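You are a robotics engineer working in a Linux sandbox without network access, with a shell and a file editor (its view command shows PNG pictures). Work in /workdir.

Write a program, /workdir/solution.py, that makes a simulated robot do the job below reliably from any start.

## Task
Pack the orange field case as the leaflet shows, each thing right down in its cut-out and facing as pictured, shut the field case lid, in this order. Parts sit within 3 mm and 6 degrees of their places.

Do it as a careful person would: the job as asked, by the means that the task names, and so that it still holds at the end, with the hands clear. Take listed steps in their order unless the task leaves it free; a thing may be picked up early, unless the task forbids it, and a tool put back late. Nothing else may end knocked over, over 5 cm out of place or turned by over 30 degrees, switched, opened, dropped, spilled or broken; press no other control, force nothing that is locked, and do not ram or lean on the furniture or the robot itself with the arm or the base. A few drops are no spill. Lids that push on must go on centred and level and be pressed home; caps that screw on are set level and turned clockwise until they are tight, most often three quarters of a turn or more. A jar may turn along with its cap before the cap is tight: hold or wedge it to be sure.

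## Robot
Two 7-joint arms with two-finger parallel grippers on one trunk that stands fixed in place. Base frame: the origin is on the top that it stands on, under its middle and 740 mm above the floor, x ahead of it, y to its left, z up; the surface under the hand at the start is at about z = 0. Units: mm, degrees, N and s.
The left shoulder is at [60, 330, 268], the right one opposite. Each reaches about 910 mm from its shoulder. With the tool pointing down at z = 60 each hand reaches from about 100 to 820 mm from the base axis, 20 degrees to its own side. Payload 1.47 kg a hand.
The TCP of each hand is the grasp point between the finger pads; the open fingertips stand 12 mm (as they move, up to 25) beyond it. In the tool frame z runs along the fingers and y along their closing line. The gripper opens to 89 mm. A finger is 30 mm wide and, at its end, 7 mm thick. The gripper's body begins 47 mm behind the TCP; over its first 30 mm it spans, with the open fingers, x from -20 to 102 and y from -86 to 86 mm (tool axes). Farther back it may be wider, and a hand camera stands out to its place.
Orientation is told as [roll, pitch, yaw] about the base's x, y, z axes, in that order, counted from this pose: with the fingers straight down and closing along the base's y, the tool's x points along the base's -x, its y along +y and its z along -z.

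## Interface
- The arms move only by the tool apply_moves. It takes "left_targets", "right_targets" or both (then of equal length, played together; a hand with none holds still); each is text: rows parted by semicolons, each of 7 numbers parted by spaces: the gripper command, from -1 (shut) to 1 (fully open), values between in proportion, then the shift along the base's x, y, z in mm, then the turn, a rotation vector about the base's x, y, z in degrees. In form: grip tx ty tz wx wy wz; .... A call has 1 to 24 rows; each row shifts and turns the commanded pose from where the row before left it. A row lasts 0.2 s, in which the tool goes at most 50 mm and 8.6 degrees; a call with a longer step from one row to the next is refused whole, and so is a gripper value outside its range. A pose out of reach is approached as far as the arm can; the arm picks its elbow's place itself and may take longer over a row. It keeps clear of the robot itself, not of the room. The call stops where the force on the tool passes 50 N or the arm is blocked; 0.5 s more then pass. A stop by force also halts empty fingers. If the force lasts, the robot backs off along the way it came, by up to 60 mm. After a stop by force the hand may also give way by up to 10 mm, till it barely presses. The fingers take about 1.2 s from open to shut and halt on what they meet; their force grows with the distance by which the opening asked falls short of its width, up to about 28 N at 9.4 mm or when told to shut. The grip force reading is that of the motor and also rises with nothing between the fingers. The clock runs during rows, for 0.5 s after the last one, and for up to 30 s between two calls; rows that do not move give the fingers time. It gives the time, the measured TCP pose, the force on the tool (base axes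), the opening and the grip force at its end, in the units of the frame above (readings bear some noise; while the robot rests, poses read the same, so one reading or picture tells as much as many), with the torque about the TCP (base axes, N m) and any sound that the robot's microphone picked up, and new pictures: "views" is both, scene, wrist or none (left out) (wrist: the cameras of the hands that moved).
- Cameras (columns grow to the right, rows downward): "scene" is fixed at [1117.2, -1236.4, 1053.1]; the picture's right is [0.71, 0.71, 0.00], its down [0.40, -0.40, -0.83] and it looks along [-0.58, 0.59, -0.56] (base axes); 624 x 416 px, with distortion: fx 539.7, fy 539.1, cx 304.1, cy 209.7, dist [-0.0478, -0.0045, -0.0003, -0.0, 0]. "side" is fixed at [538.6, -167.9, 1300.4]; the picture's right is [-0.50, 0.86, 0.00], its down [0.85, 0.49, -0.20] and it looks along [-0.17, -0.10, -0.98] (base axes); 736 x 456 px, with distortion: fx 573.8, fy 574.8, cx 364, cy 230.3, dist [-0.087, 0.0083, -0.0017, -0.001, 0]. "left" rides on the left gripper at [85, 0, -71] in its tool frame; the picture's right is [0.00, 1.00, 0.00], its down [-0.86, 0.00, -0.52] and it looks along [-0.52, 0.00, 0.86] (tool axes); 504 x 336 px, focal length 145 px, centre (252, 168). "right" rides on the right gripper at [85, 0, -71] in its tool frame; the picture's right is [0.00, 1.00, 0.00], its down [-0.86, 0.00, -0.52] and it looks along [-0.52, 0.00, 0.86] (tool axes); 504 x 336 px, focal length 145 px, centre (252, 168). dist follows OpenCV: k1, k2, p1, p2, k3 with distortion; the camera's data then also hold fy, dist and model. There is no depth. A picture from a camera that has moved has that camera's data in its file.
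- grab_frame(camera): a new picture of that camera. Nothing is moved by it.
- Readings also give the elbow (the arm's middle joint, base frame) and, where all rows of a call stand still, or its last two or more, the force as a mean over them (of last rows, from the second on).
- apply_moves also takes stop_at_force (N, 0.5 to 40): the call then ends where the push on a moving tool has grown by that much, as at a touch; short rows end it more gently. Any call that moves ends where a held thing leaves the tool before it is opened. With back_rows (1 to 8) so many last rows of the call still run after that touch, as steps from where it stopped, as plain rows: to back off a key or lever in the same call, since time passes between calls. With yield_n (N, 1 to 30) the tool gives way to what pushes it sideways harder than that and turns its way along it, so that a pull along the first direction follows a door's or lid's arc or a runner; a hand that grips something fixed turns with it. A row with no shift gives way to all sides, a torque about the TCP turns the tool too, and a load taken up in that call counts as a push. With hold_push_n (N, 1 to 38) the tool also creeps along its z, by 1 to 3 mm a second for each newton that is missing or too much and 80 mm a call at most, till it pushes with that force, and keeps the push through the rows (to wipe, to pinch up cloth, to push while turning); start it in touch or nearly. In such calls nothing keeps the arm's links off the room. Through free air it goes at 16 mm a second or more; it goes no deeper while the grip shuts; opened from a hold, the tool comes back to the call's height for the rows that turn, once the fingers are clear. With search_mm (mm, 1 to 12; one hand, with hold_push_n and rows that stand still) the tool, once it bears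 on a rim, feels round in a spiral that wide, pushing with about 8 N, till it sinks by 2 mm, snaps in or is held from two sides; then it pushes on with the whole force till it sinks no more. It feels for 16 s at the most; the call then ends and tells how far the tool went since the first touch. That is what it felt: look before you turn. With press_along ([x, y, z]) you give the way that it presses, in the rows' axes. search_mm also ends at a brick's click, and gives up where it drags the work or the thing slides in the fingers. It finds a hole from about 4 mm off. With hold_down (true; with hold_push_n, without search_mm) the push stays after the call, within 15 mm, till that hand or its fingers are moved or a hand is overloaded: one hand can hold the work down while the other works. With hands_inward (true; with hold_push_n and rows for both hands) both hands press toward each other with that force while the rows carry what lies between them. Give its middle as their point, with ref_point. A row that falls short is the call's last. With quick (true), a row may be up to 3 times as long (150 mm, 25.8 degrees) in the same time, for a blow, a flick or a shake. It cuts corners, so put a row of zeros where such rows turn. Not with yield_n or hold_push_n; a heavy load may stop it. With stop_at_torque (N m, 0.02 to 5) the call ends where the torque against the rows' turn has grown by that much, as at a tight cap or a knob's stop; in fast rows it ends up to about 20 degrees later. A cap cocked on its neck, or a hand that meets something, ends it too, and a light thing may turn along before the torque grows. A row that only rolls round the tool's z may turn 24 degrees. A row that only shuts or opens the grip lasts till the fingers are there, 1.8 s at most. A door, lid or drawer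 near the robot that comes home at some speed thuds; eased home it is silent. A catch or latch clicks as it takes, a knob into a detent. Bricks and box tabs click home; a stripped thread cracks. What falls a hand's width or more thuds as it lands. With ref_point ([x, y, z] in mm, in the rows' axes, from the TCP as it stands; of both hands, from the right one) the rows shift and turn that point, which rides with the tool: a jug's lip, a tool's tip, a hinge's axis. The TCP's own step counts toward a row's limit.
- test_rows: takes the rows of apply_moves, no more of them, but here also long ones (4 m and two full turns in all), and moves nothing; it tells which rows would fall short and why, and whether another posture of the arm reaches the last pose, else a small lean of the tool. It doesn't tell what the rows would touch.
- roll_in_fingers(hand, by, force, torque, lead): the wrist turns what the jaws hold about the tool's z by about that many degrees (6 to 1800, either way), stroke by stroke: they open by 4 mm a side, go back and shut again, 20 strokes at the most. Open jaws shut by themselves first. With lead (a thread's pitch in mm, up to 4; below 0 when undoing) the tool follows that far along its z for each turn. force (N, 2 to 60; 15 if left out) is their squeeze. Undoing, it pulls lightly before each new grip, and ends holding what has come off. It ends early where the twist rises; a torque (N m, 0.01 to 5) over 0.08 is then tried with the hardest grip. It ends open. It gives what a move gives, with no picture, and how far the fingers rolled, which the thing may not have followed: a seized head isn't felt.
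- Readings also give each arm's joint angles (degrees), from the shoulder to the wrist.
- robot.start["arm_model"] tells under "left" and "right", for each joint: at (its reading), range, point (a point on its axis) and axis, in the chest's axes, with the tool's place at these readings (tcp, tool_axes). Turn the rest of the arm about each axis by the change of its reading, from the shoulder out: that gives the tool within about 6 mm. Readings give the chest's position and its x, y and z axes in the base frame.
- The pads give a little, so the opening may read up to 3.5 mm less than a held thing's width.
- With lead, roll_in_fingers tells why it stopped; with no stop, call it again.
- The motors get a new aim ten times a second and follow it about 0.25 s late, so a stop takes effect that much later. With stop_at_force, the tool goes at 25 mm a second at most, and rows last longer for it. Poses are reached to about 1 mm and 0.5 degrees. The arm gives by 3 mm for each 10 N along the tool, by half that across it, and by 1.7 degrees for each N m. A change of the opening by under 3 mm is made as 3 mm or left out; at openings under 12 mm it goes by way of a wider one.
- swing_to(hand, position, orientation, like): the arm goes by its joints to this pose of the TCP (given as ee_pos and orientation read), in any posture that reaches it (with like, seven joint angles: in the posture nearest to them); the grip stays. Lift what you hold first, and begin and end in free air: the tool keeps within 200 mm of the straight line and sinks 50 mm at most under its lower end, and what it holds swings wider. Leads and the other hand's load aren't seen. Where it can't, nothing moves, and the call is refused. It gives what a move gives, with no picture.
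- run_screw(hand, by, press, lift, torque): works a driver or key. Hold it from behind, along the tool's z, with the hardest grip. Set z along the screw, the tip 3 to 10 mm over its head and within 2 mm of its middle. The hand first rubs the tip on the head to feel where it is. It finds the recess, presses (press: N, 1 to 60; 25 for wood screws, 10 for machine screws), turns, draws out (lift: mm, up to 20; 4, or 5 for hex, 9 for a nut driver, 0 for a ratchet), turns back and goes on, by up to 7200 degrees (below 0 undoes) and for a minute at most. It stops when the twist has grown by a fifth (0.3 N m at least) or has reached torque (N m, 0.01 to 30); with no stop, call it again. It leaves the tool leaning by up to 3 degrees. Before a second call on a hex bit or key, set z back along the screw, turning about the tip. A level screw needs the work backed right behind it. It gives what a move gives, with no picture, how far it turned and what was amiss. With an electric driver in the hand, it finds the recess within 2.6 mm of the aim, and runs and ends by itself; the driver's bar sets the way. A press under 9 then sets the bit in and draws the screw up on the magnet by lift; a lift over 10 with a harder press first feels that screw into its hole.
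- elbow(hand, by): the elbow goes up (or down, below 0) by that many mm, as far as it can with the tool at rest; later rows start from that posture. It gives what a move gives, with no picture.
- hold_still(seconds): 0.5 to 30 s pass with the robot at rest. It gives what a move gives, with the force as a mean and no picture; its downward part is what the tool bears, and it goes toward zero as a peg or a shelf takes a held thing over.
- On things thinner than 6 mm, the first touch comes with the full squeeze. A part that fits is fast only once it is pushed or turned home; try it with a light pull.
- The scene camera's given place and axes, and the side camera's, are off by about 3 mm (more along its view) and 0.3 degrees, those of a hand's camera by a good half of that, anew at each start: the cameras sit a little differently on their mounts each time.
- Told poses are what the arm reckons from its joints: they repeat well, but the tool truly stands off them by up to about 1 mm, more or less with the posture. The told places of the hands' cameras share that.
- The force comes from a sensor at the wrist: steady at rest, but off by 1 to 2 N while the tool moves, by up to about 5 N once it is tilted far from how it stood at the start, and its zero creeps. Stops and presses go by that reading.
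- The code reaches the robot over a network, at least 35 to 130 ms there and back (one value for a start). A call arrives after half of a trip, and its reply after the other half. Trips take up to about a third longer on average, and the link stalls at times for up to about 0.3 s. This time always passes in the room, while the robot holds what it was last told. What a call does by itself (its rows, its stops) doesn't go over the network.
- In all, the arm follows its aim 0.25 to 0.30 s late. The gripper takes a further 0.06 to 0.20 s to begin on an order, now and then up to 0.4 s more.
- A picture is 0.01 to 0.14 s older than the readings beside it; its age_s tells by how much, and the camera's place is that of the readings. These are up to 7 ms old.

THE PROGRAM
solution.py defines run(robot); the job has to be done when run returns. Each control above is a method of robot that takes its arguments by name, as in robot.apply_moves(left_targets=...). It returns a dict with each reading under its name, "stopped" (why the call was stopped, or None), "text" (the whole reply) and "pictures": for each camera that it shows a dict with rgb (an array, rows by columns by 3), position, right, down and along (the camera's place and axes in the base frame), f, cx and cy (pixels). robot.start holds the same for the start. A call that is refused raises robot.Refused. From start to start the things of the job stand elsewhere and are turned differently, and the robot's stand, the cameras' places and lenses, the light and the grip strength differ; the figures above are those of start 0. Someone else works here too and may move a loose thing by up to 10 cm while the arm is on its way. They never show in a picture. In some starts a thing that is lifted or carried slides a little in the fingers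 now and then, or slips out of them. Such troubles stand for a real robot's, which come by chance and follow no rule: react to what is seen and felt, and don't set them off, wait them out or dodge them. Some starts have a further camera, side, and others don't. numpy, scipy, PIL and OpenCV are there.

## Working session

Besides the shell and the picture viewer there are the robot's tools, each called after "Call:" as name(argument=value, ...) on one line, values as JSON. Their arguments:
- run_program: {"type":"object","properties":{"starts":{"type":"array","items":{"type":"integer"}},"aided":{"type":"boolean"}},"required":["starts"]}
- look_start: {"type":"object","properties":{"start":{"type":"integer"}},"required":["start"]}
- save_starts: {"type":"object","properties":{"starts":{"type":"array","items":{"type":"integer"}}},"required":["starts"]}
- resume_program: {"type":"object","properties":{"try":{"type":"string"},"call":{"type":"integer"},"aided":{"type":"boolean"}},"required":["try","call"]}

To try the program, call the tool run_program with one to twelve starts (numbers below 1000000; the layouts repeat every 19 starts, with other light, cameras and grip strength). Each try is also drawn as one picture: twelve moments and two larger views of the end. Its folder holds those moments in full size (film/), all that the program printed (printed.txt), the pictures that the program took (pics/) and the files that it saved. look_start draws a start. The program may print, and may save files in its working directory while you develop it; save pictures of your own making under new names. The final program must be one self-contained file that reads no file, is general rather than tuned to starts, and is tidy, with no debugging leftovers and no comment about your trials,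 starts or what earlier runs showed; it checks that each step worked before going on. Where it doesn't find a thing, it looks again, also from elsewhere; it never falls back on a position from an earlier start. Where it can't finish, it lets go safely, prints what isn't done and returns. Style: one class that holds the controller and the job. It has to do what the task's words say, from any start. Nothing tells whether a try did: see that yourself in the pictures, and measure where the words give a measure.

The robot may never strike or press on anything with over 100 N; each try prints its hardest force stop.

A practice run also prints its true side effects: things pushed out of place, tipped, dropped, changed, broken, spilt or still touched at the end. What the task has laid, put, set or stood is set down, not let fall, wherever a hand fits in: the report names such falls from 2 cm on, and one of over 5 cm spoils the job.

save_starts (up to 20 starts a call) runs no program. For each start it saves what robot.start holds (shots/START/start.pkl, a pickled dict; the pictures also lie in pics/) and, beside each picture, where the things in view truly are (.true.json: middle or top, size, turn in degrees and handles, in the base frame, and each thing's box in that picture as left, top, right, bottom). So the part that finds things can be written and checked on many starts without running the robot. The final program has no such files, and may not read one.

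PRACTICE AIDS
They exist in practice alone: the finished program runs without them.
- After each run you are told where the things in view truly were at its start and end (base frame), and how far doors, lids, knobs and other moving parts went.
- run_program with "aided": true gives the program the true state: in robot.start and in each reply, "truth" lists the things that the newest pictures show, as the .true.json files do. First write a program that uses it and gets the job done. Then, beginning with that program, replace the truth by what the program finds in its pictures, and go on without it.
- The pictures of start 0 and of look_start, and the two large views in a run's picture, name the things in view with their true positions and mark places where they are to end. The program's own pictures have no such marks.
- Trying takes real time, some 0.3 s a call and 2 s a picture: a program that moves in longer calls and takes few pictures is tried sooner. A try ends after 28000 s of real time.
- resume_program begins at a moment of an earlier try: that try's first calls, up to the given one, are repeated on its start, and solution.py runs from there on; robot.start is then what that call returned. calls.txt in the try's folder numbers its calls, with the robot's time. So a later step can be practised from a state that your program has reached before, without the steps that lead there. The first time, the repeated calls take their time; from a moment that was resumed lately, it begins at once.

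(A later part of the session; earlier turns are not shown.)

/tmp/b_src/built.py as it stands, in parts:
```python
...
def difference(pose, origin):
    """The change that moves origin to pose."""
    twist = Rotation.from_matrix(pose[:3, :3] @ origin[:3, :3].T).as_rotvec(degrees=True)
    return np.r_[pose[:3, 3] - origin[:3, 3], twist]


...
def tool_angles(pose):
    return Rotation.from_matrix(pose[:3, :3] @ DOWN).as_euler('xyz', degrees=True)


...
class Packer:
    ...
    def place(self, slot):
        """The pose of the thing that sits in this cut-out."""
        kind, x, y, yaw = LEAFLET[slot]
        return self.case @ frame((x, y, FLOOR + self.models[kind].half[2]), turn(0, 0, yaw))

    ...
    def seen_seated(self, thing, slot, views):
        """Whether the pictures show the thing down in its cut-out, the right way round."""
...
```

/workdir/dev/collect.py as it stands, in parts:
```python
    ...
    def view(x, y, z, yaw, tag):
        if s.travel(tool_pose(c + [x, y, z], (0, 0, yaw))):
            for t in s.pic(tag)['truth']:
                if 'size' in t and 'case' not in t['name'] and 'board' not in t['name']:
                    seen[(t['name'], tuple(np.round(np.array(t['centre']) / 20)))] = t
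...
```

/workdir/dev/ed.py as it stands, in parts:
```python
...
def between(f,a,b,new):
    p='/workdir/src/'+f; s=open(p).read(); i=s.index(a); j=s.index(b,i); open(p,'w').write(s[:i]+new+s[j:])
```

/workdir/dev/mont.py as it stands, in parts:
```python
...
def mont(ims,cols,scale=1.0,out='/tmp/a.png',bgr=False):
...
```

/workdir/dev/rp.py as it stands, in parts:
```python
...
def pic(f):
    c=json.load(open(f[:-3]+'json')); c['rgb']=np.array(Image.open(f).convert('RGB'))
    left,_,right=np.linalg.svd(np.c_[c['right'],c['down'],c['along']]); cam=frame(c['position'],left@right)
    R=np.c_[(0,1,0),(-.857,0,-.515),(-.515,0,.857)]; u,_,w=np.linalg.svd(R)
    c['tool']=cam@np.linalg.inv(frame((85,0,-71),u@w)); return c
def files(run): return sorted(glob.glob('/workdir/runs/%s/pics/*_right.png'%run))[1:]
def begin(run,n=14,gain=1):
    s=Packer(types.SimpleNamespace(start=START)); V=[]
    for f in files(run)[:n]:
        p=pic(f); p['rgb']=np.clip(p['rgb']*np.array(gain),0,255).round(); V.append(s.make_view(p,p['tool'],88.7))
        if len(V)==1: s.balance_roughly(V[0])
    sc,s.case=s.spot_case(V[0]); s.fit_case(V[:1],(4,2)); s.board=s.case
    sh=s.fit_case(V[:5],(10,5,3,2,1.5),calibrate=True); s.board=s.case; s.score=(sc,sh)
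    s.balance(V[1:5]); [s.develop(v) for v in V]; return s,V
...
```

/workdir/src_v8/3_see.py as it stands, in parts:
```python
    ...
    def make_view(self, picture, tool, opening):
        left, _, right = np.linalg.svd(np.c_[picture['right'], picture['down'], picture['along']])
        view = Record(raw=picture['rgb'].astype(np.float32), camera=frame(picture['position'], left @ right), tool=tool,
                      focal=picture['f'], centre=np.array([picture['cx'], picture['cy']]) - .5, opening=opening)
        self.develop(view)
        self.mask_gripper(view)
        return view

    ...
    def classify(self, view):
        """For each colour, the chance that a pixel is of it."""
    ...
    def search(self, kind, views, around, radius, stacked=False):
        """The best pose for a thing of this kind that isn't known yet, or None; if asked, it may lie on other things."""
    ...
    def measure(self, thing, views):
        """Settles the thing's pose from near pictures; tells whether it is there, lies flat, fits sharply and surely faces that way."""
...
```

View /tmp/h2.png

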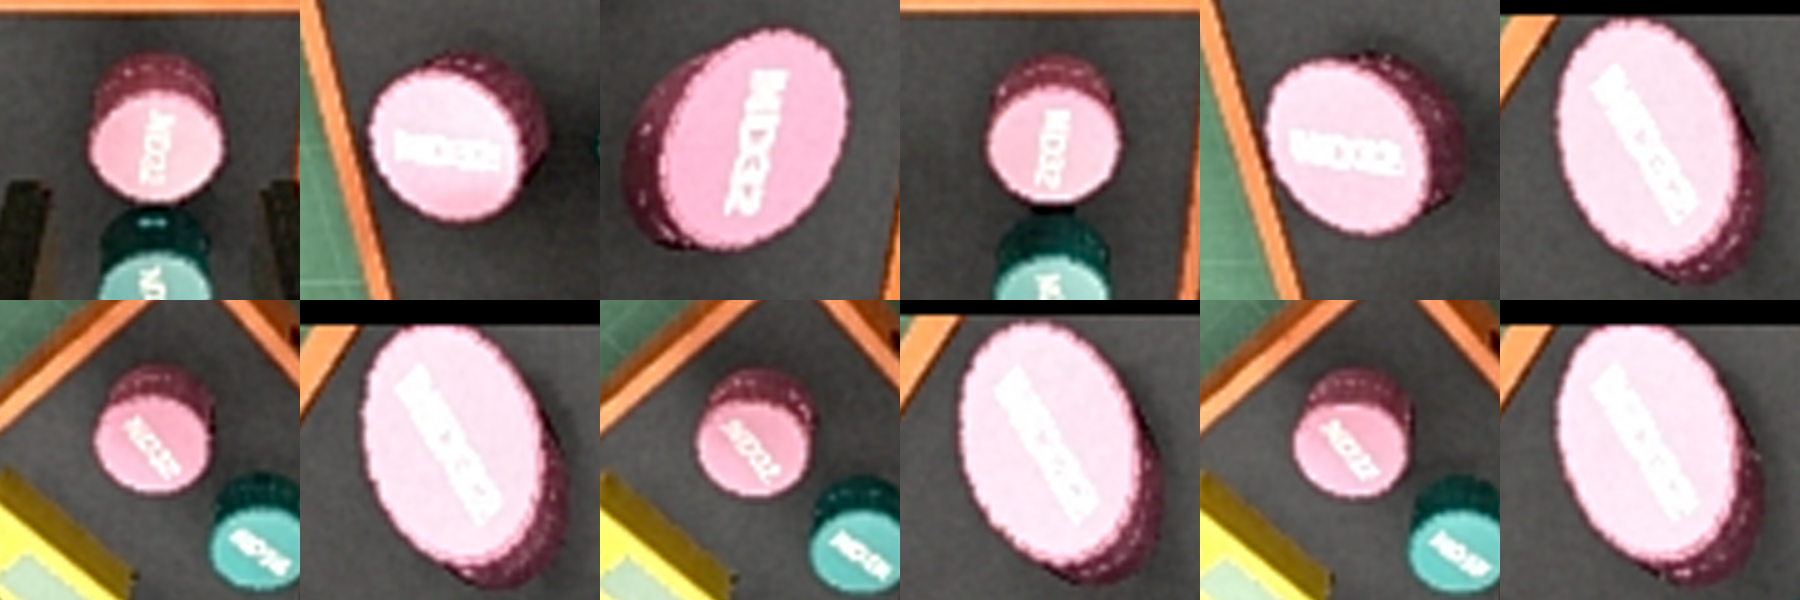

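View /workdir/runs/030_start2008/film.png

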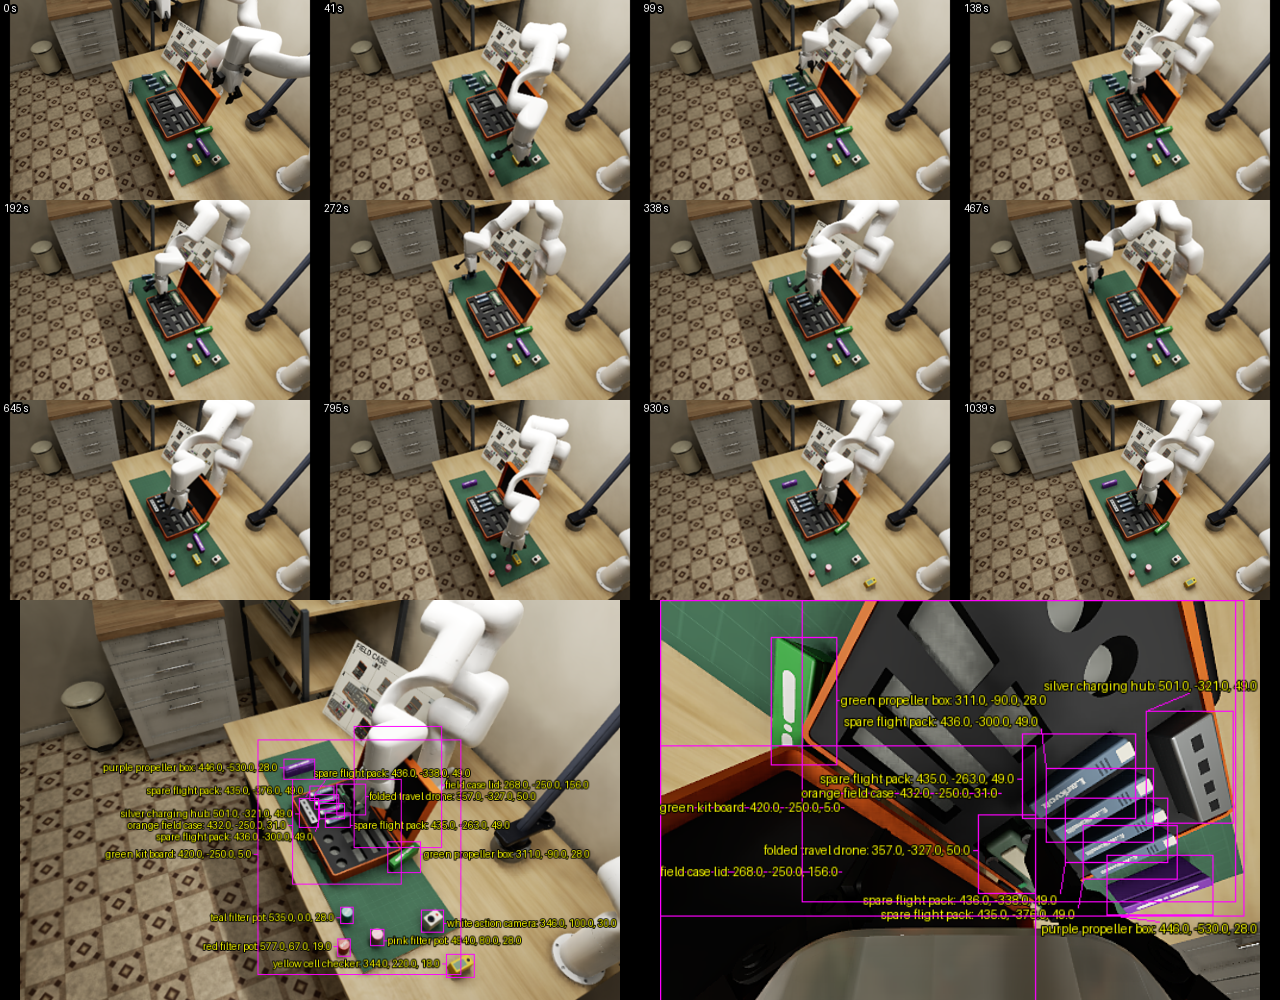

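```bash
cd /workdir/runs; ls 030_start2008; sed -n 395,470p 030_start2008/calls.txt | cut -c1-200; cat 030_start2008/printed.txt | head -20
```

```text
calls.txt
film
film.png
pics
printed.txt
solution.py
395 558.8 s apply_moves
396 562.0 s apply_moves
397 562.8 s apply_moves
398 565.4 s apply_moves
399 567.2 s swing_to
400 569.2 s apply_moves
401 569.2 s grab_frame
402 571.6 s apply_moves
403 573.8 s apply_moves
404 575.6 s apply_moves
405 575.6 s grab_frame
406 577.9 s apply_moves
407 579.9 s apply_moves
408 579.9 s grab_frame
409 591.2 s apply_moves
410 594.2 s apply_moves
411 595.2 s swing_to
412 595.2 s grab_frame
413 597.5 s apply_moves
414 599.7 s apply_moves
415 601.9 s apply_moves
416 603.5 s apply_moves
417 603.5 s grab_frame
418 609.6 s apply_moves
419 611.9 s apply_moves
420 614.0 s apply_moves
421 616.2 s apply_moves
422 617.8 s apply_moves
423 617.9 s grab_frame
424 618.9 s apply_moves
425 619.7 s apply_moves
426 620.5 s apply_moves
427 621.3 s apply_moves
428 622.1 s apply_moves
429 624.0 s apply_moves
430 625.6 s apply_moves
431 626.4 s apply_moves
432 627.2 s apply_moves
433 628.1 s apply_moves
434 628.9 s apply_moves
435 629.7 s apply_moves
436 631.1 s apply_moves
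437 633.5 s apply_moves
438 635.3 s apply_moves
439 636.1 s apply_moves
440 638.3 s apply_moves
441 639.7 s apply_moves
442 641.7 s apply_moves
443 641.7 s grab_frame
444 644.9 s apply_moves
445 647.0 s apply_moves
446 649.6 s apply_moves
447 650.5 s swing_to
448 650.6 s grab_frame
449 652.9 s apply_moves
450 655.2 s apply_moves
451 656.3 s swing_to
452 657.0 s apply_moves
453 657.1 s grab_frame
454 662.2 s apply_moves
455 662.2 s grab_frame
456 671.4 s apply_moves
457 672.4 s apply_moves
458 672.4 s grab_frame
459 674.7 s apply_moves
460 676.9 s apply_moves
461 679.1 s apply_moves
462 680.7 s apply_moves
463 680.7 s grab_frame
464 687.9 s apply_moves
465 690.2 s apply_moves
466 692.4 s apply_moves
467 694.5 s apply_moves
468 695.5 s swing_to
469 696.9 s apply_moves
470 696.9 s grab_frame
Trying again, as the fingers lost their hold
Trying again, as the fingers lost their hold
Trying again, as the fingers lost their hold
Trying again, as the green box cannot be grasped
Trying again, as the green box cannot be grasped
Trying again, as the green box cannot be grasped
Trying again, as the green box cannot be grasped
Trying again, as the green box cannot be grasped
Trying again, as the green box cannot be grasped
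Trying again, as the green box cannot be grasped
Trying again, as the green box cannot be grasped
Trying again, as the green box cannot be grasped
Stopped, as the green box could not be packed. The lid is not latched. Not packed: green box, purple box, camera, checker, red pot, teal pot, pink pot.
```

```bash
cd /workdir; cat src/8_debug.py; cat dev/final.py; cat dev/hack2.py
```

```text
    def say(self, *a):
        with open('log.txt', 'a') as f:
            print('%4.0f' % self.now['time'], *[np.round(np.array(x, float), 2).tolist() if isinstance(x, (np.ndarray, float, np.floating)) else x for x in a], file=f)

    def true(self, kind, near):
        word = {'green box': 'green prop', 'purple box': 'purple', 'red pot': 'red filter', 'teal pot': 'teal', 'pink pot': 'pink'}.get(kind, kind)
        T = [t for t in self.now.get('truth') or [] if word in t['name'] and 'size' in t]
        if not T: return ''
        t = min(T, key=lambda t: np.linalg.norm(np.array(t['centre']) - near))
        return 'TRUE-EST %s y%s T%s' % (np.round(np.array(t['centre']) - near, 1).tolist(), t['yaw'], t.get('tilt'))

    def keep(self, view, tag):
        import pickle
        self.n = getattr(self, 'n', 0) + 1
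        d = {k: v for k, v in vars(view).items() if k not in ('shares', 'evidence', 'free')}; d['rgb'] = d.pop('raw').astype(np.uint8); d['kind'] = None
        pickle.dump(dict(view=d, tag=tag, time=self.now['time'], case=self.case, board=self.board, mount=self.mount, gains=self.gains, truth=self.now.get('truth'), things=[dict(vars(t)) for t in self.things],
                         held=self.held and {k: (v.kind if k == 'thing' else v) for k, v in vars(self.held).items()}, now={k: v for k, v in self.now.items() if k not in ('pictures', 'text')}), open('v%03d.pkl' % self.n, 'wb'))

    def log_hold(self, tag, view, pose, share):
        self.say(' ', tag, difference(pose, self.held.pose)[[0, 2, 4]], 'at', np.r_[pose[[0, 2], 3], np.degrees(np.arcsin(pose[0, 2]))], share, 'w', self.now['right_gripper_width'], self.true(self.held.thing.kind, (view.tool @ pose)[:3, 3]), 'v', self.n)

    def log_there(self, thing, pose, share, area):
        self.say('  there', (pose - thing.pose)[:3, 3], share, round(area), self.true(thing.kind, thing.pose[:3, 3]), 'v', self.n)

    def log_case(self, share, before):
        self.say('  case', difference(self.case, before)[[0, 1, 5]], share)

    def log_aim(self, goal, height):
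        self.say('  aim' if height > 0 else '  low', difference(self.pose() @ self.held.pose, goal), *(() if height > 0 else ('J', np.round(self.now['right_joint angles']).astype(int).tolist())))

    def log_seat(self, kind, pose, place, share, marks, agree):
        self.say('  seat', kind, difference(pose, place)[[0, 1, 5]], share, marks, agree, 'v', self.n)

    def log_step(self, step):
        self.say('STEP', step.thing.kind, step.hand, 'w', step.width, step.spare, 'from', (step.start - self.board)[:3, 3].round(), step.start[2, :3], tool_angles(step.tool).round(), 'to',
                 step.slot if step.slot is not None else ((step.goal - self.board)[:3, 3].round().tolist(), step.goal[2, :3].round().tolist()), tool_angles(step.goal @ step.grasp).round(), np.array(self.dbg_m, float), 'v', self.n)

    def log_lid(self, angle, force, give):
        self.say('  lid', angle, force, give if not isinstance(give, np.ndarray) else give[:3])

    _swing = swing

    def swing(self, hand, goal):
        j = np.array(self.now[hand + '_joint angles']); self._swing(hand, goal)
        d = np.array(self.now[hand + '_joint angles']) - j
        P = self.forward(hand, j + np.linspace(0, 1, 9)[:, None] * d)[0][:, :3, 3]
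        if self.held or abs(d[2]) > 20: self.say('  swing', 'held' if self.held else '', d.round(), abs(P - np.linspace(P[0], P[-1], 9)).max(0).round())

    _look, _measure, _send, _search, _free_hands = look, measure, send, search, free_hands

    def free_hands(self):
        import sys
        self.say('SETBACK', sys.exc_info()[1], 'v', self.n, (self.pose() - self.board)[:3, 3], self.now['right_gripper_width'], self.now['right_ft_force'])
        self._free_hands()

    def look(self):
        import sys
        view = self._look(); f = sys._getframe(1)
        while f.f_code.co_name in ('try_look', 'look_wide'): f = f.f_back
        self.keep(view, f.f_code.co_name); return view

    def measure(self, thing, views):
        r = self._measure(thing, views); self.dbg_m = self.dbg
        if not (r.there and r.certain and r.sharp) and hasattr(self, 'n'): self.say('  measure', thing.kind, [bool(x) for x in (r.there, r.certain, r.sharp)], np.array(self.dbg, float), 'v', self.n)
        return r

    def search(self, kind, views, around, radius, stacked=False):
        r = self._search(kind, views, around, radius, stacked)
        if hasattr(self, 'n') and (r is None or any(t.slot is not None for t in self.things) or radius < 600): self.say('  search', kind, None if r is None else (r - self.board)[:3, 3].round(), 'v', self.n)
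        return r

    def send(self, hand, rows, **options):
        self.now.pop('heard', None); r = self._send(hand, rows, **options)
        if not r and 'as much as was asked' not in self.now['stopped']: self.say('  STOP', self.now['stopped'][:150], self.pose(hand)[:3, 3].round(), np.round(self.now[hand + '_joint angles']))
        if self.now.get('heard'): self.say('  HEARD', self.now.get('heard'))
        return r
import re,glob,ast,collections
s=''.join(open(f).read() for f in sorted(glob.glob('/workdir/src/[0-79]_*.py')))
s=s.replace(", dbg=(share, area, max(scores) - max(rivals), pose is flat, max(scores), fit)","")
s=''.join(l for l in s.splitlines(True) if not re.match(r'\s*self\.(log_|dbg)',l))
assert 'dbg' not in s and 'log_' not in s and 'truth' not in s
open('/workdir/solution.py','w').write(s)
t=ast.parse(s)
used=collections.Counter([n.id for n in ast.walk(t) if isinstance(n,ast.Name) and isinstance(n.ctx,ast.Load)]+[n.attr for n in ast.walk(t) if isinstance(n,ast.Attribute) and isinstance(n.ctx,ast.Load)])
for n in ast.walk(t):
    if isinstance(n,ast.FunctionDef):
        if not used[n.name]: print('unused def',n.name)
        loads={m.id for m in ast.walk(n) if isinstance(m,ast.Name) and isinstance(m.ctx,ast.Load)}
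        for m in ast.walk(n):
            if isinstance(m,ast.Name) and isinstance(m.ctx,ast.Store) and m.id not in loads and m.id!='_': print('unused local',n.name,m.id)
            if isinstance(m,ast.arg) and m.arg not in loads and m.arg!='self': print('unused arg',n.name,m.arg)
    if isinstance(n,ast.Attribute) and isinstance(n.ctx,ast.Store) and not used[n.attr]: print('unused attr',n.attr)
    if isinstance(n,ast.Call) and getattr(n.func,'id','')=='Record':
        for k in n.keywords:
            if not used[k.arg]: print('unused field',k.arg)
for n in t.body:
    if isinstance(n,ast.Assign):
        for m in ast.walk(n.targets[0]):
            if isinstance(m,ast.Name) and not used[m.id]: print('unused const',m.id)
print(len(s.splitlines()),'lines; longest',max(map(len,s.splitlines())), 'over 140:',sum(len(l)>140 for l in s.splitlines()))

    _travel, _pack, _inspect = travel, pack, inspect

    def travel(self, hand, goal):
        import sys
        if not hasattr(self, 'dice'): self.dice = np.random.default_rng(int(self.robot.start['pictures']['right']['rgb'].sum()) + SALT)
        h = self.held
        if h and hand == 'right' and not getattr(h.thing, 'dropped', 0) and sys._getframe(2).f_code.co_name == 'transfer':
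            h.thing.dropped = 1
            if self.dice.random() < (1 if h.thing.kind == 'drone' else .6 if h.thing.kind == 'pack' else .25 if 'pot' in h.thing.kind else .55):
                corners = self.route(hand, self.pose(hand), goal, self.tool_points(hand), self.obstacles(hand))
                if corners:
                    path = self.path(hand, [b for a, b in zip(corners, corners[1:]) if not np.allclose(a, b)], 20.)
                    k = self.dice.integers(len(path)); stop = path[k]
                    tilted = moved(raised(stop, 8), np.r_[0, 0, 0, self.dice.uniform(-32, 32, 2), 0] * (self.dice.random() < .6))
                    if not self.try_travel(hand, tilted): self.try_travel(hand, stop)
                    self.opening[hand] = 89; self.send(hand, [np.zeros(6)])
                    self.say('DROP', h.thing.kind, (self.pose() @ h.pose - self.board)[:3, 3].round(), tool_angles(self.pose()).round())
                    self.lose_hold()
        self._travel(hand, goal)

    def inspect(self, thing):
        try:
            found = self._inspect(thing)
            self.say('  inspected', thing.kind, (thing.pose - self.board)[:3, 3].round(), thing.pose[2, :3], self.true(thing.kind, thing.pose[:3, 3]), 'v', self.n)
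            return found
        except Setback:
            thing.misses = getattr(thing, 'misses', 0) + 1
            if thing.misses > 0: raise KeyError
            raise

    def pack(self, slot):
        try:
            self._pack(slot)
        except (Setback, KeyError):
            thing = min((t for t in self.loose() if t.kind == LEAFLET[slot][0]), key=lambda t: -getattr(t, 'misses', 0) - getattr(t, 'dropped', 0))
            print('GIVEN UP', thing.kind); self.say('GIVEN UP', thing.kind, 'v', self.n); thing.slot = slot; self.gave_up = 1
            if slot == 12: raise Setback('test over')
        if slot == 12 and hasattr(self, 'gave_up'): raise Setback('test over')


SALT = 0
```

```bash
cd /workdir/dev; export OMP_NUM_THREADS=1 OPENBLAS_NUM_THREADS=1; cat > h3.py <<'E'
from rp import *
run=sys.argv[1]; fs=files(run); L=[l.split() for l in open('/workdir/runs/%s/calls.txt'%run)]
G=[l for l in L if l[-1]=='grab_frame']; print(len(fs),len(G)); out=[]
for f,g in zip(fs,G):
    if int(sys.argv[2])<=int(g[0])<=int(sys.argv[3]):
        p=pic(f); print(g[0],g[1],f[-14:],p['tool'][:3,3].round(),tool_angles(p['tool']).round()); im=(255*(p['rgb']/255)**.7).astype(np.uint8); cv2.putText(im,g[0],(5,20),0,.7,(255,255,0),2); out.append(im)
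mont(out[:16],4,out='/tmp/h3.png')
E
python h3.py 030_start2008 410 490
```

```text
122 122
412 595.2 /456_right.png [371.   6. 110.] [ -0.   0. -90.]
417 603.5 /461_right.png [371.  25. 109.] [ 0. -0. 90.]
423 617.9 /468_right.png [369.  38.  93.] [ -0. -20. -90.]
443 641.7 /488_right.png [ 429. -250.  200.] [  0.  -0. 180.]
448 650.6 /494_right.png [309. -45. 147.] [  0.  -0. -90.]
453 657.1 /499_right.png [ 352. -225.  107.] [   0.   -0. -135.]
455 662.2 /501_right.png [ 374. -156.  107.] [ -0.  -0. -90.]
458 672.4 /504_right.png [375. -28. 109.] [  0.  -0. -90.]
463 680.7 /510_right.png [376.  -7. 109.] [-0. -0. 90.]
470 696.9 /517_right.png [378.   6.  93.] [  0. -20. -96.]
```

View /tmp/h3.png

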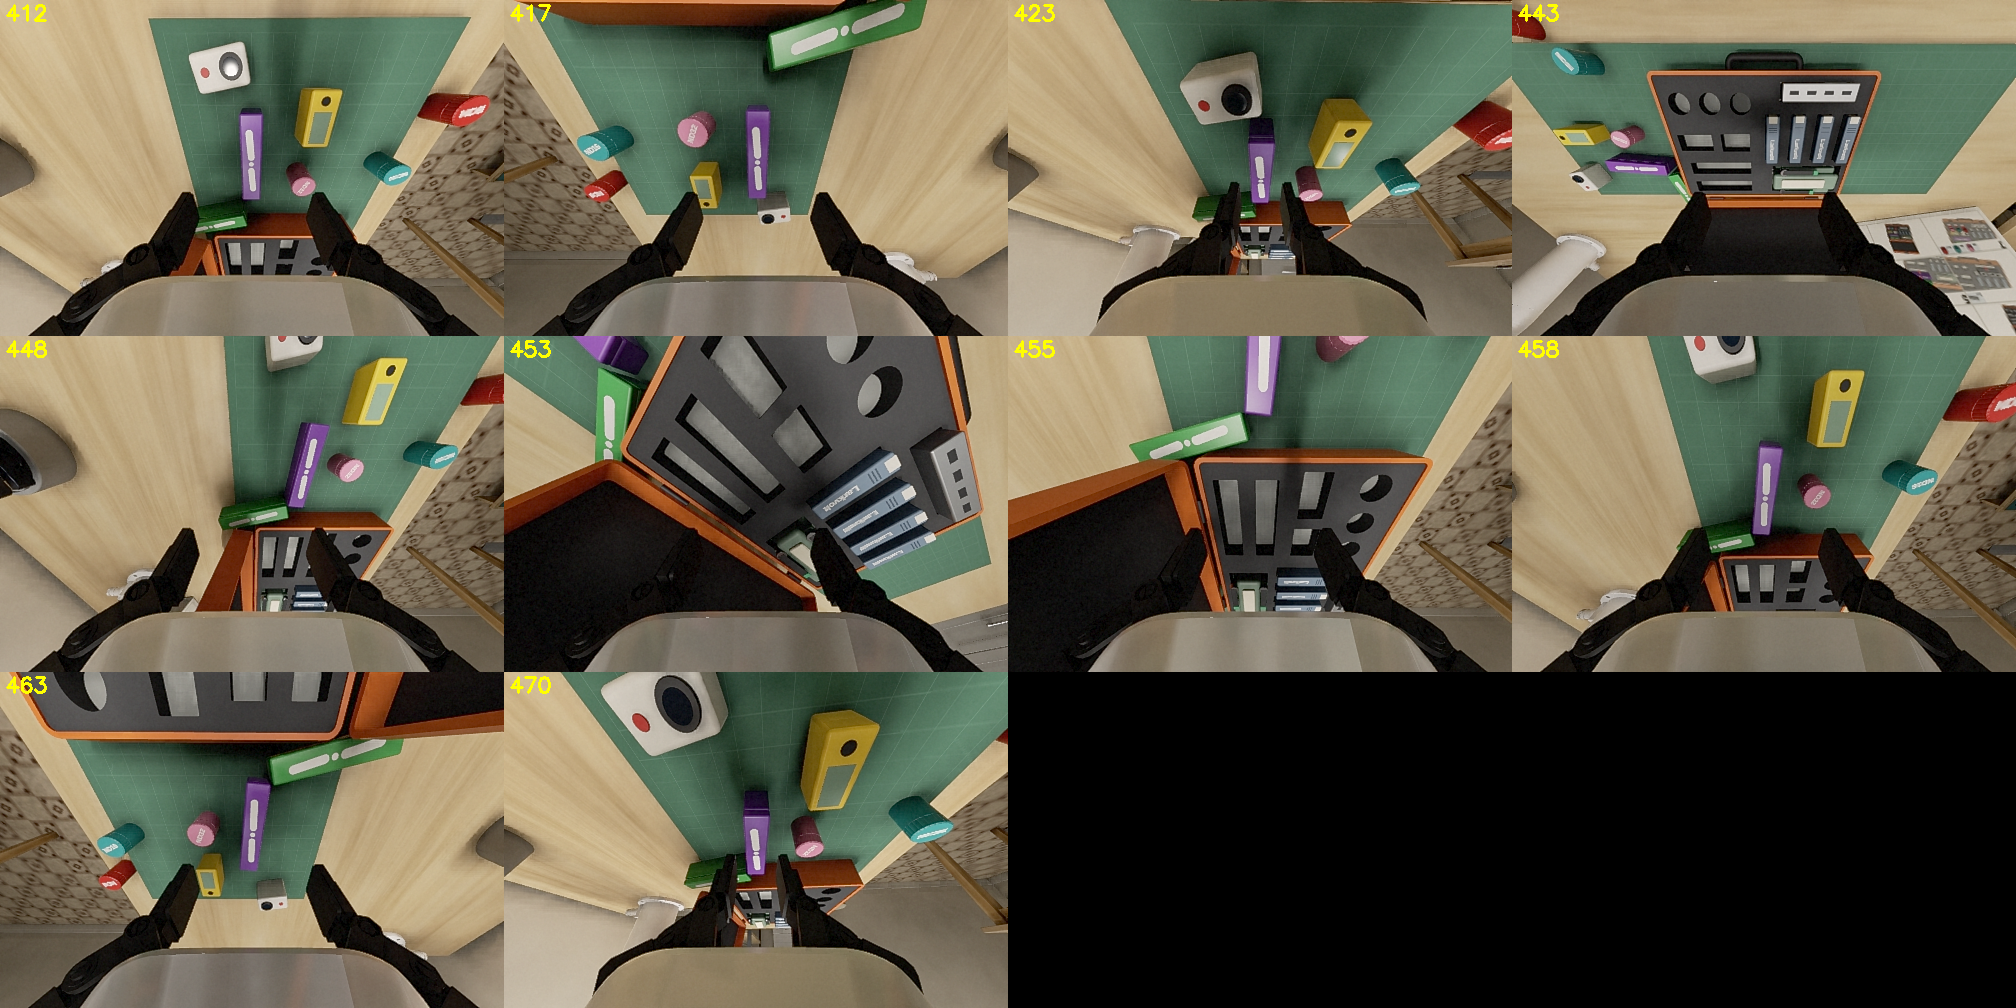

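```bash
cd /workdir/dev; export OMP_NUM_THREADS=1 OPENBLAS_NUM_THREADS=1; python h3.py 030_start2008 325 410; sed -n 352,400p ../runs/030_start2008/calls.txt | tr '\n' ';' | sed 's/apply_moves//g'
```

```text
122 122
325 456.5 /364_right.png [358.  19. 169.] [  -0.   -0. -180.]
329 465.2 /368_right.png [ 510. -480.  105.] [  -0.   -0. -180.]
332 469.5 /372_right.png [ 575. -535.  106.] [-0. -0. 90.]
336 476.4 /376_right.png [ 591. -544.   96.] [15.  5. 64.]
350 489.5 /390_right.png [ 579. -543.   53.] [15.  5. 64.]
355 496.4 /396_right.png [ 501. -320.  114.] [-0. -0. 90.]
362 505.9 /403_right.png [ 500. -321.  123.] [-0. -0. 90.]
369 518.2 /410_right.png [404. -70. 108.] [  0.  -0. -45.]
379 534.7 /421_right.png [265. -24. 108.] [ -0.  -0. 135.]
384 546.0 /426_right.png [336. -59.  94.] [ 12. -20. 175.]
401 569.2 /444_right.png [ 429. -250.  201.] [   0.    0. -180.]
405 575.6 /448_right.png [403. -70. 108.] [ -0.  -0. -45.]
408 579.9 /452_right.png [ 351. -205.  107.] [  -0.    0. -135.]
352 494.2 s ;353 495.0 s ;354 496.4 s ;355 496.4 s grab_frame;356 497.6 s ;357 498.4 s ;358 499.2 s ;359 503.5 s ;360 504.5 s ;361 505.9 s ;362 505.9 s grab_frame;363 508.4 s ;364 510.6 s ;365 512.8 s ;366 515.0 s ;367 516.4 s ;368 518.2 s ;369 518.2 s grab_frame;370 521.5 s ;371 523.7 s ;372 524.9 s swing_to;373 527.1 s ;374 529.2 s ;375 530.4 s swing_to;376 532.5 s ;377 533.7 s ;378 534.7 s swing_to;379 534.7 s grab_frame;380 540.5 s ;381 542.7 s ;382 544.9 s ;383 546.0 s ;384 546.0 s grab_frame;385 547.1 s ;386 547.9 s ;387 549.8 s ;388 551.4 s ;389 552.2 s ;390 553.0 s ;391 553.8 s ;392 554.6 s ;393 555.3 s ;394 556.5 s ;395 558.8 s ;396 562.0 s ;397 562.8 s ;398 565.4 s ;399 567.2 s swing_to;400 569.2 s ;
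```

View /tmp/h3.png

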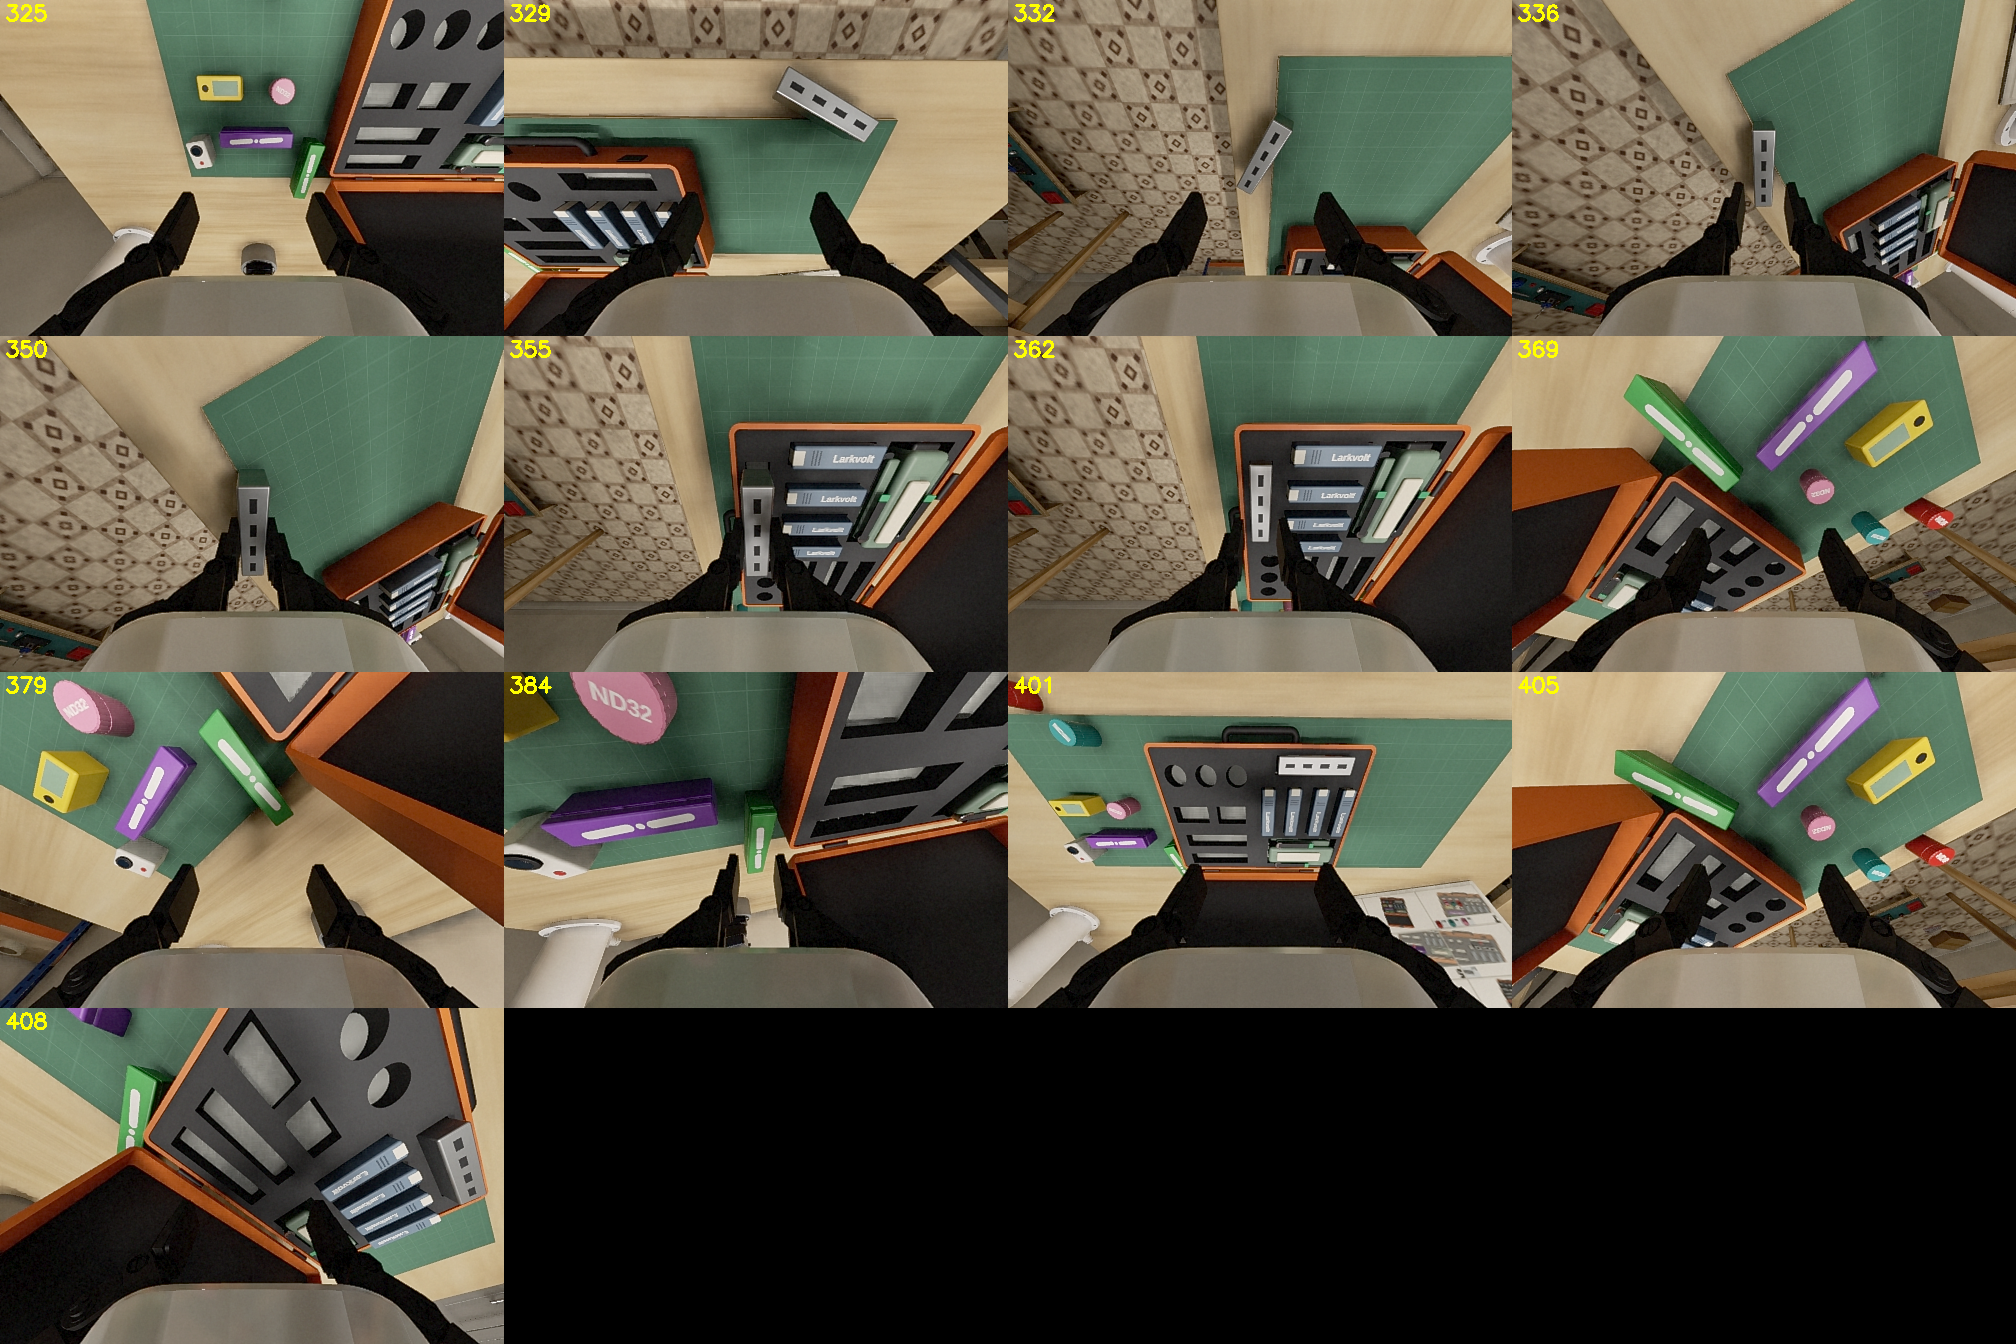

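```bash
cd /workdir/dev; export OMP_NUM_THREADS=1 OPENBLAS_NUM_THREADS=1; python h3.py 030_start348017 1 800 | awk '$1>280 && $1<520' | cut -c1-80
```

```text
293 406.0 /329_right.png [ 579. -543.   53.] [11.  6. 64.]
298 412.8 /335_right.png [ 500. -319.  114.] [-0.  0. 90.]
305 422.2 /342_right.png [ 501. -319.  124.] [ 0. -0. 90.]
312 434.2 /350_right.png [403. -70. 108.] [ -0.   0. -45.]
321 449.7 /359_right.png [265. -24. 109.] [ -0.  -0. 135.]
326 461.0 /365_right.png [337. -58.  96.] [ 12. -20. 175.]
333 473.0 /372_right.png [ 430. -251.  200.] [  0.  -0. 180.]
337 480.1 /377_right.png [403. -69. 108.] [  0.  -0. -45.]
340 484.5 /380_right.png [ 354. -204.  108.] [   0.    0. -135.]
345 495.6 /385_right.png [337. -44.  90.] [ 24. -20. 175.]
354 510.0 /395_right.png [ 430. -249.  200.] [   0.   -0. -180.]
358 516.3 /399_right.png [403. -70. 106.] [  0.   0. -45.]
368 532.6 /409_right.png [265. -24. 108.] [ -0.  -0. 135.]
373 544.1 /415_right.png [356. -59.  85.] [ 12. -38. 175.]
384 558.1 /426_right.png [ 429. -250.  200.] [ -0.  -0. 180.]
388 564.4 /430_right.png [403. -70. 107.] [ -0.   0. -45.]
397 579.6 /440_right.png [265. -24. 107.] [ -0.  -0. 135.]
407 599.7 /451_right.png [337. -57.  95.] [-12.  20.  -5.]
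422 620.5 /466_right.png [ 430. -251.  200.] [   0.   -0. -180.]
427 627.8 /471_right.png [404. -70. 107.] [ -0.  -0. -45.]
437 644.2 /482_right.png [265. -23. 108.] [  0.  -0. 135.]
448 666.3 /494_right.png [336. -44.  89.] [-24.  20.  -4.]
463 687.5 /509_right.png [ 429. -250.  200.] [  -0.   -0. -180.]
467 693.8 /513_right.png [403. -70. 107.] [ -0.  -0. -45.]
477 710.1 /524_right.png [265. -23. 108.] [  0.  -0. 135.]
482 720.9 /529_right.png [347. -58. 104.] [ 12.  -0. 176.]
503 751.3 /551_right.png [ 380. -465.  108.] [  0.  -0. 180.]
506 755.6 /554_right.png [ 444. -520.  108.] [ 0. -0. 90.]
510 763.4 /558_right.png [ 444. -528.  103.] [   0.   -0. -180.]
```

```bash
cd /workdir/dev; export OMP_NUM_THREADS=1 OPENBLAS_NUM_THREADS=1; python - <<'E'
from ed import *
between('3_see.py','    def classify(self, view):','        likelihoods = {','''    def classify(self, view):
        """For each colour, the chance that a pixel is of it.

        A channel that has run over is filled in to suit the colour in question; where all have, the pixel is white."""
        rgb = cv2.GaussianBlur(view.rgb, (0, 0), .6) / 255
        brightest, over = rgb.max(-1, keepdims=True), rgb * self.gains > .96
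        blank = over.all(-1, keepdims=True)
        rgb, over = np.where(blank, brightest, rgb), over & ~blank
        partly = over.any(-1)

        def likelihood(middle, spread, pale, rich, dark, bright):
            typical, filled = cv2.cvtColor(np.float32([[(middle, (pale + rich) / 2, 1)]]), cv2.COLOR_HSV2RGB)[0], rgb.copy()
            filled[over] = (typical * (rgb[partly] / typical).max(-1, keepdims=True))[over[partly]]
            hue, saturation, value = np.moveaxis(cv2.cvtColor(filled, cv2.COLOR_RGB2HSV), -1, 0)
            hue_noise, saturation_noise = 2.5 + .4 / (saturation * value + .005), .02 + .008 / (value + .02)
            misfit = (np.maximum(abs((hue - middle + 180) % 360 - 180) - spread, 0) / hue_noise) ** 2
            misfit += ((saturation - np.clip(saturation, pale, rich)) / saturation_noise) ** 2
            value = value / np.maximum(brightest[..., 0], 1)
            misfit += ((value - np.clip(value, dark, bright)) / .05) ** 2
            return (1 + misfit / 4) ** -3

''')
E
cat > h4.py <<'E'
from rp import *
run='030_start2023'
s,V=begin(run); fs=files(run)
def vw(I,w=88.7): return [s.make_view(p,p['tool'],w) for p in (pic(fs[i]) for i in I)]
for k in range(12): s.things[k].slot=k; s.things[k].pose=s.place(k)
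t=s.things[12]; t.pose=s.place(12); s.log_seat=lambda kind,pose,place,*a:print('  seat',difference(pose,place).round(1),np.round(a,2))
print(s.seen_seated(t,12,vw([99],34)))
for I in ((100,101),(100,101,102),(100,101,102,103)):
    t.pose=s.place(12); r=s.measure(t,vw(I)); print(I,r.there,r.certain,r.sharp,np.round(r.dbg,2),difference(r.pose,s.place(12)).round(1))
t.pose=None; p=s.search('pink pot',vw(range(105,113)),s.board[:2,3],820); print([(d[1].round().tolist(),round(d[2],2)) for d in s.dbg], p is not None and difference(p,s.place(12)).round())
s,V=begin('030_start10')
for kind in ('pack','pink pot','checker','drone','hub','camera'):
    p=s.search(kind,V[1:],s.board[:2,3],820); print(kind,[(d[1].round().tolist(),round(d[2],2)) for d in s.dbg], p is not None and p[:3,3].round())
E
SRC=src_v8 python h4.py > /tmp/h4_old.txt & python h4.py; wait; echo OLD; cat /tmp/h4_old.txt
```

```text
  seat [0.8 0.1 0.  0.  0.  0. ] [1.   0.3  0.92]
True
(100, 101) True False True [  0.93 582.26   0.18   1.     0.18   0.96] [ 0.2  0.7  0.   0.  -0.  83.6]
(100, 101, 102) True False True [  0.92 484.23   0.2    1.     0.2    0.9 ] [ 0.2  0.7  0.  -0.  -0.  87.4]
(100, 101, 102, 103) True True True [  0.96 551.01   0.69   1.     0.69   0.99] [-0.   0.7  0.   0.   0.  85.2]
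[([484.0, -131.0, 66.0], 0.68), ([464.0, -221.0, 66.0], 0.39)] [ 1. -2. 13.  2.  5. -6.]
pack [([430.0, -501.0, 24.0], 0.73)] [ 424. -501.   27.]
pink pot [([490.0, -6.0, 24.0], 0.65), ([485.0, 24.0, 24.0], 0.61), ([490.0, -36.0, 24.0], 0.64)] [493.  -5.  28.]
checker [([440.0, 74.0, 24.0], 0.79)] [435.  60.  28.]
drone [([345.0, -556.0, 47.0], 0.63), ([435.0, 54.0, 47.0], 0.03), ([335.0, -471.0, 47.0], 0.62), ([390.0, -546.0, 129.0], 0.62), ([385.0, -601.0, 129.0], 0.57)] [ 325. -525.   31.]
hub [([450.0, 134.0, 45.0], np.float64(0.29)), ([520.0, -541.0, 45.0], np.float64(0.77)), ([555.0, -561.0, 45.0], np.float64(0.85)), ([325.0, -491.0, 45.0], np.float64(0.63)), ([325.0, -541.0, 45.0], np.float64(0.26))] [ 545. -556.   29.]
camera [([450.0, 129.0, 50.0], np.float64(0.68)), ([575.0, -571.0, 44.0], np.float64(0.57)), ([520.0, -541.0, 50.0], np.float64(0.45)), ([330.0, -491.0, 50.0], np.float64(0.54)), ([545.0, -561.0, 37.0], np.float64(0.46))] [443. 128.  33.]
OLD
  seat [0.8 0.1 0.  0.  0.  0. ] [1.   0.3  0.85]
True
(100, 101) False False True [  0.22 582.33   0.18   1.     0.18   0.95] [ 0.2  0.7  0.   0.  -0.  62.2]
(100, 101, 102) False False True [  0.21 484.53   0.1    1.     0.1    0.91] [ 0.3  0.8  0.   0.  -0.  92.9]
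(100, 101, 102, 103) False True True [  0.54 551.     0.52   1.     0.52   0.98] [-0.   0.7  0.   0.  -0.  88.3]
[([494.0, -141.0, 66.0], 0.22), ([489.0, -111.0, 66.0], 0.2), ([464.0, -216.0, 66.0], 0.36), ([464.0, -131.0, 66.0], 0.38), ([484.0, -241.0, 66.0], 0.36)] False
pack [([435.0, -501.0, 24.0], 0.61), ([420.0, -556.0, 24.0], 0.64), ([430.0, -606.0, 24.0], 0.64), ([395.0, -501.0, 24.0], 0.63), ([415.0, -456.0, 24.0], 0.61)] [ 423. -606.   27.]
pink pot [([490.0, -1.0, 24.0], 0.3), ([355.0, 24.0, 24.0], 0.15), ([490.0, -31.0, 24.0], 0.3), ([360.0, -21.0, 24.0], 0.16), ([350.0, 54.0, 24.0], 0.15)] False
checker [([440.0, 74.0, 24.0], 0.79)] [435.  60.  29.]
drone [([345.0, -556.0, 47.0], 0.01), ([435.0, 54.0, 47.0], 0.0), ([335.0, -471.0, 47.0], 0.0), ([390.0, -546.0, 129.0], 0.35), ([385.0, -601.0, 129.0], 0.02)] False
hub [([515.0, -536.0, 45.0], np.float64(0.41)), ([575.0, -576.0, 36.0], np.float64(0.44)), ([445.0, 114.0, 45.0], np.float64(0.27)), ([415.0, -451.0, 45.0], np.float64(0.22)), ([415.0, -606.0, 45.0], np.float64(0.13))] False
camera [([515.0, -536.0, 50.0], np.float64(0.42)), ([575.0, -576.0, 41.0], np.float64(0.3)), ([435.0, 119.0, 37.0], np.float64(0.46)), ([415.0, -606.0, 50.0], np.float64(0.26)), ([545.0, -561.0, 37.0], np.float64(0.38))] False
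```

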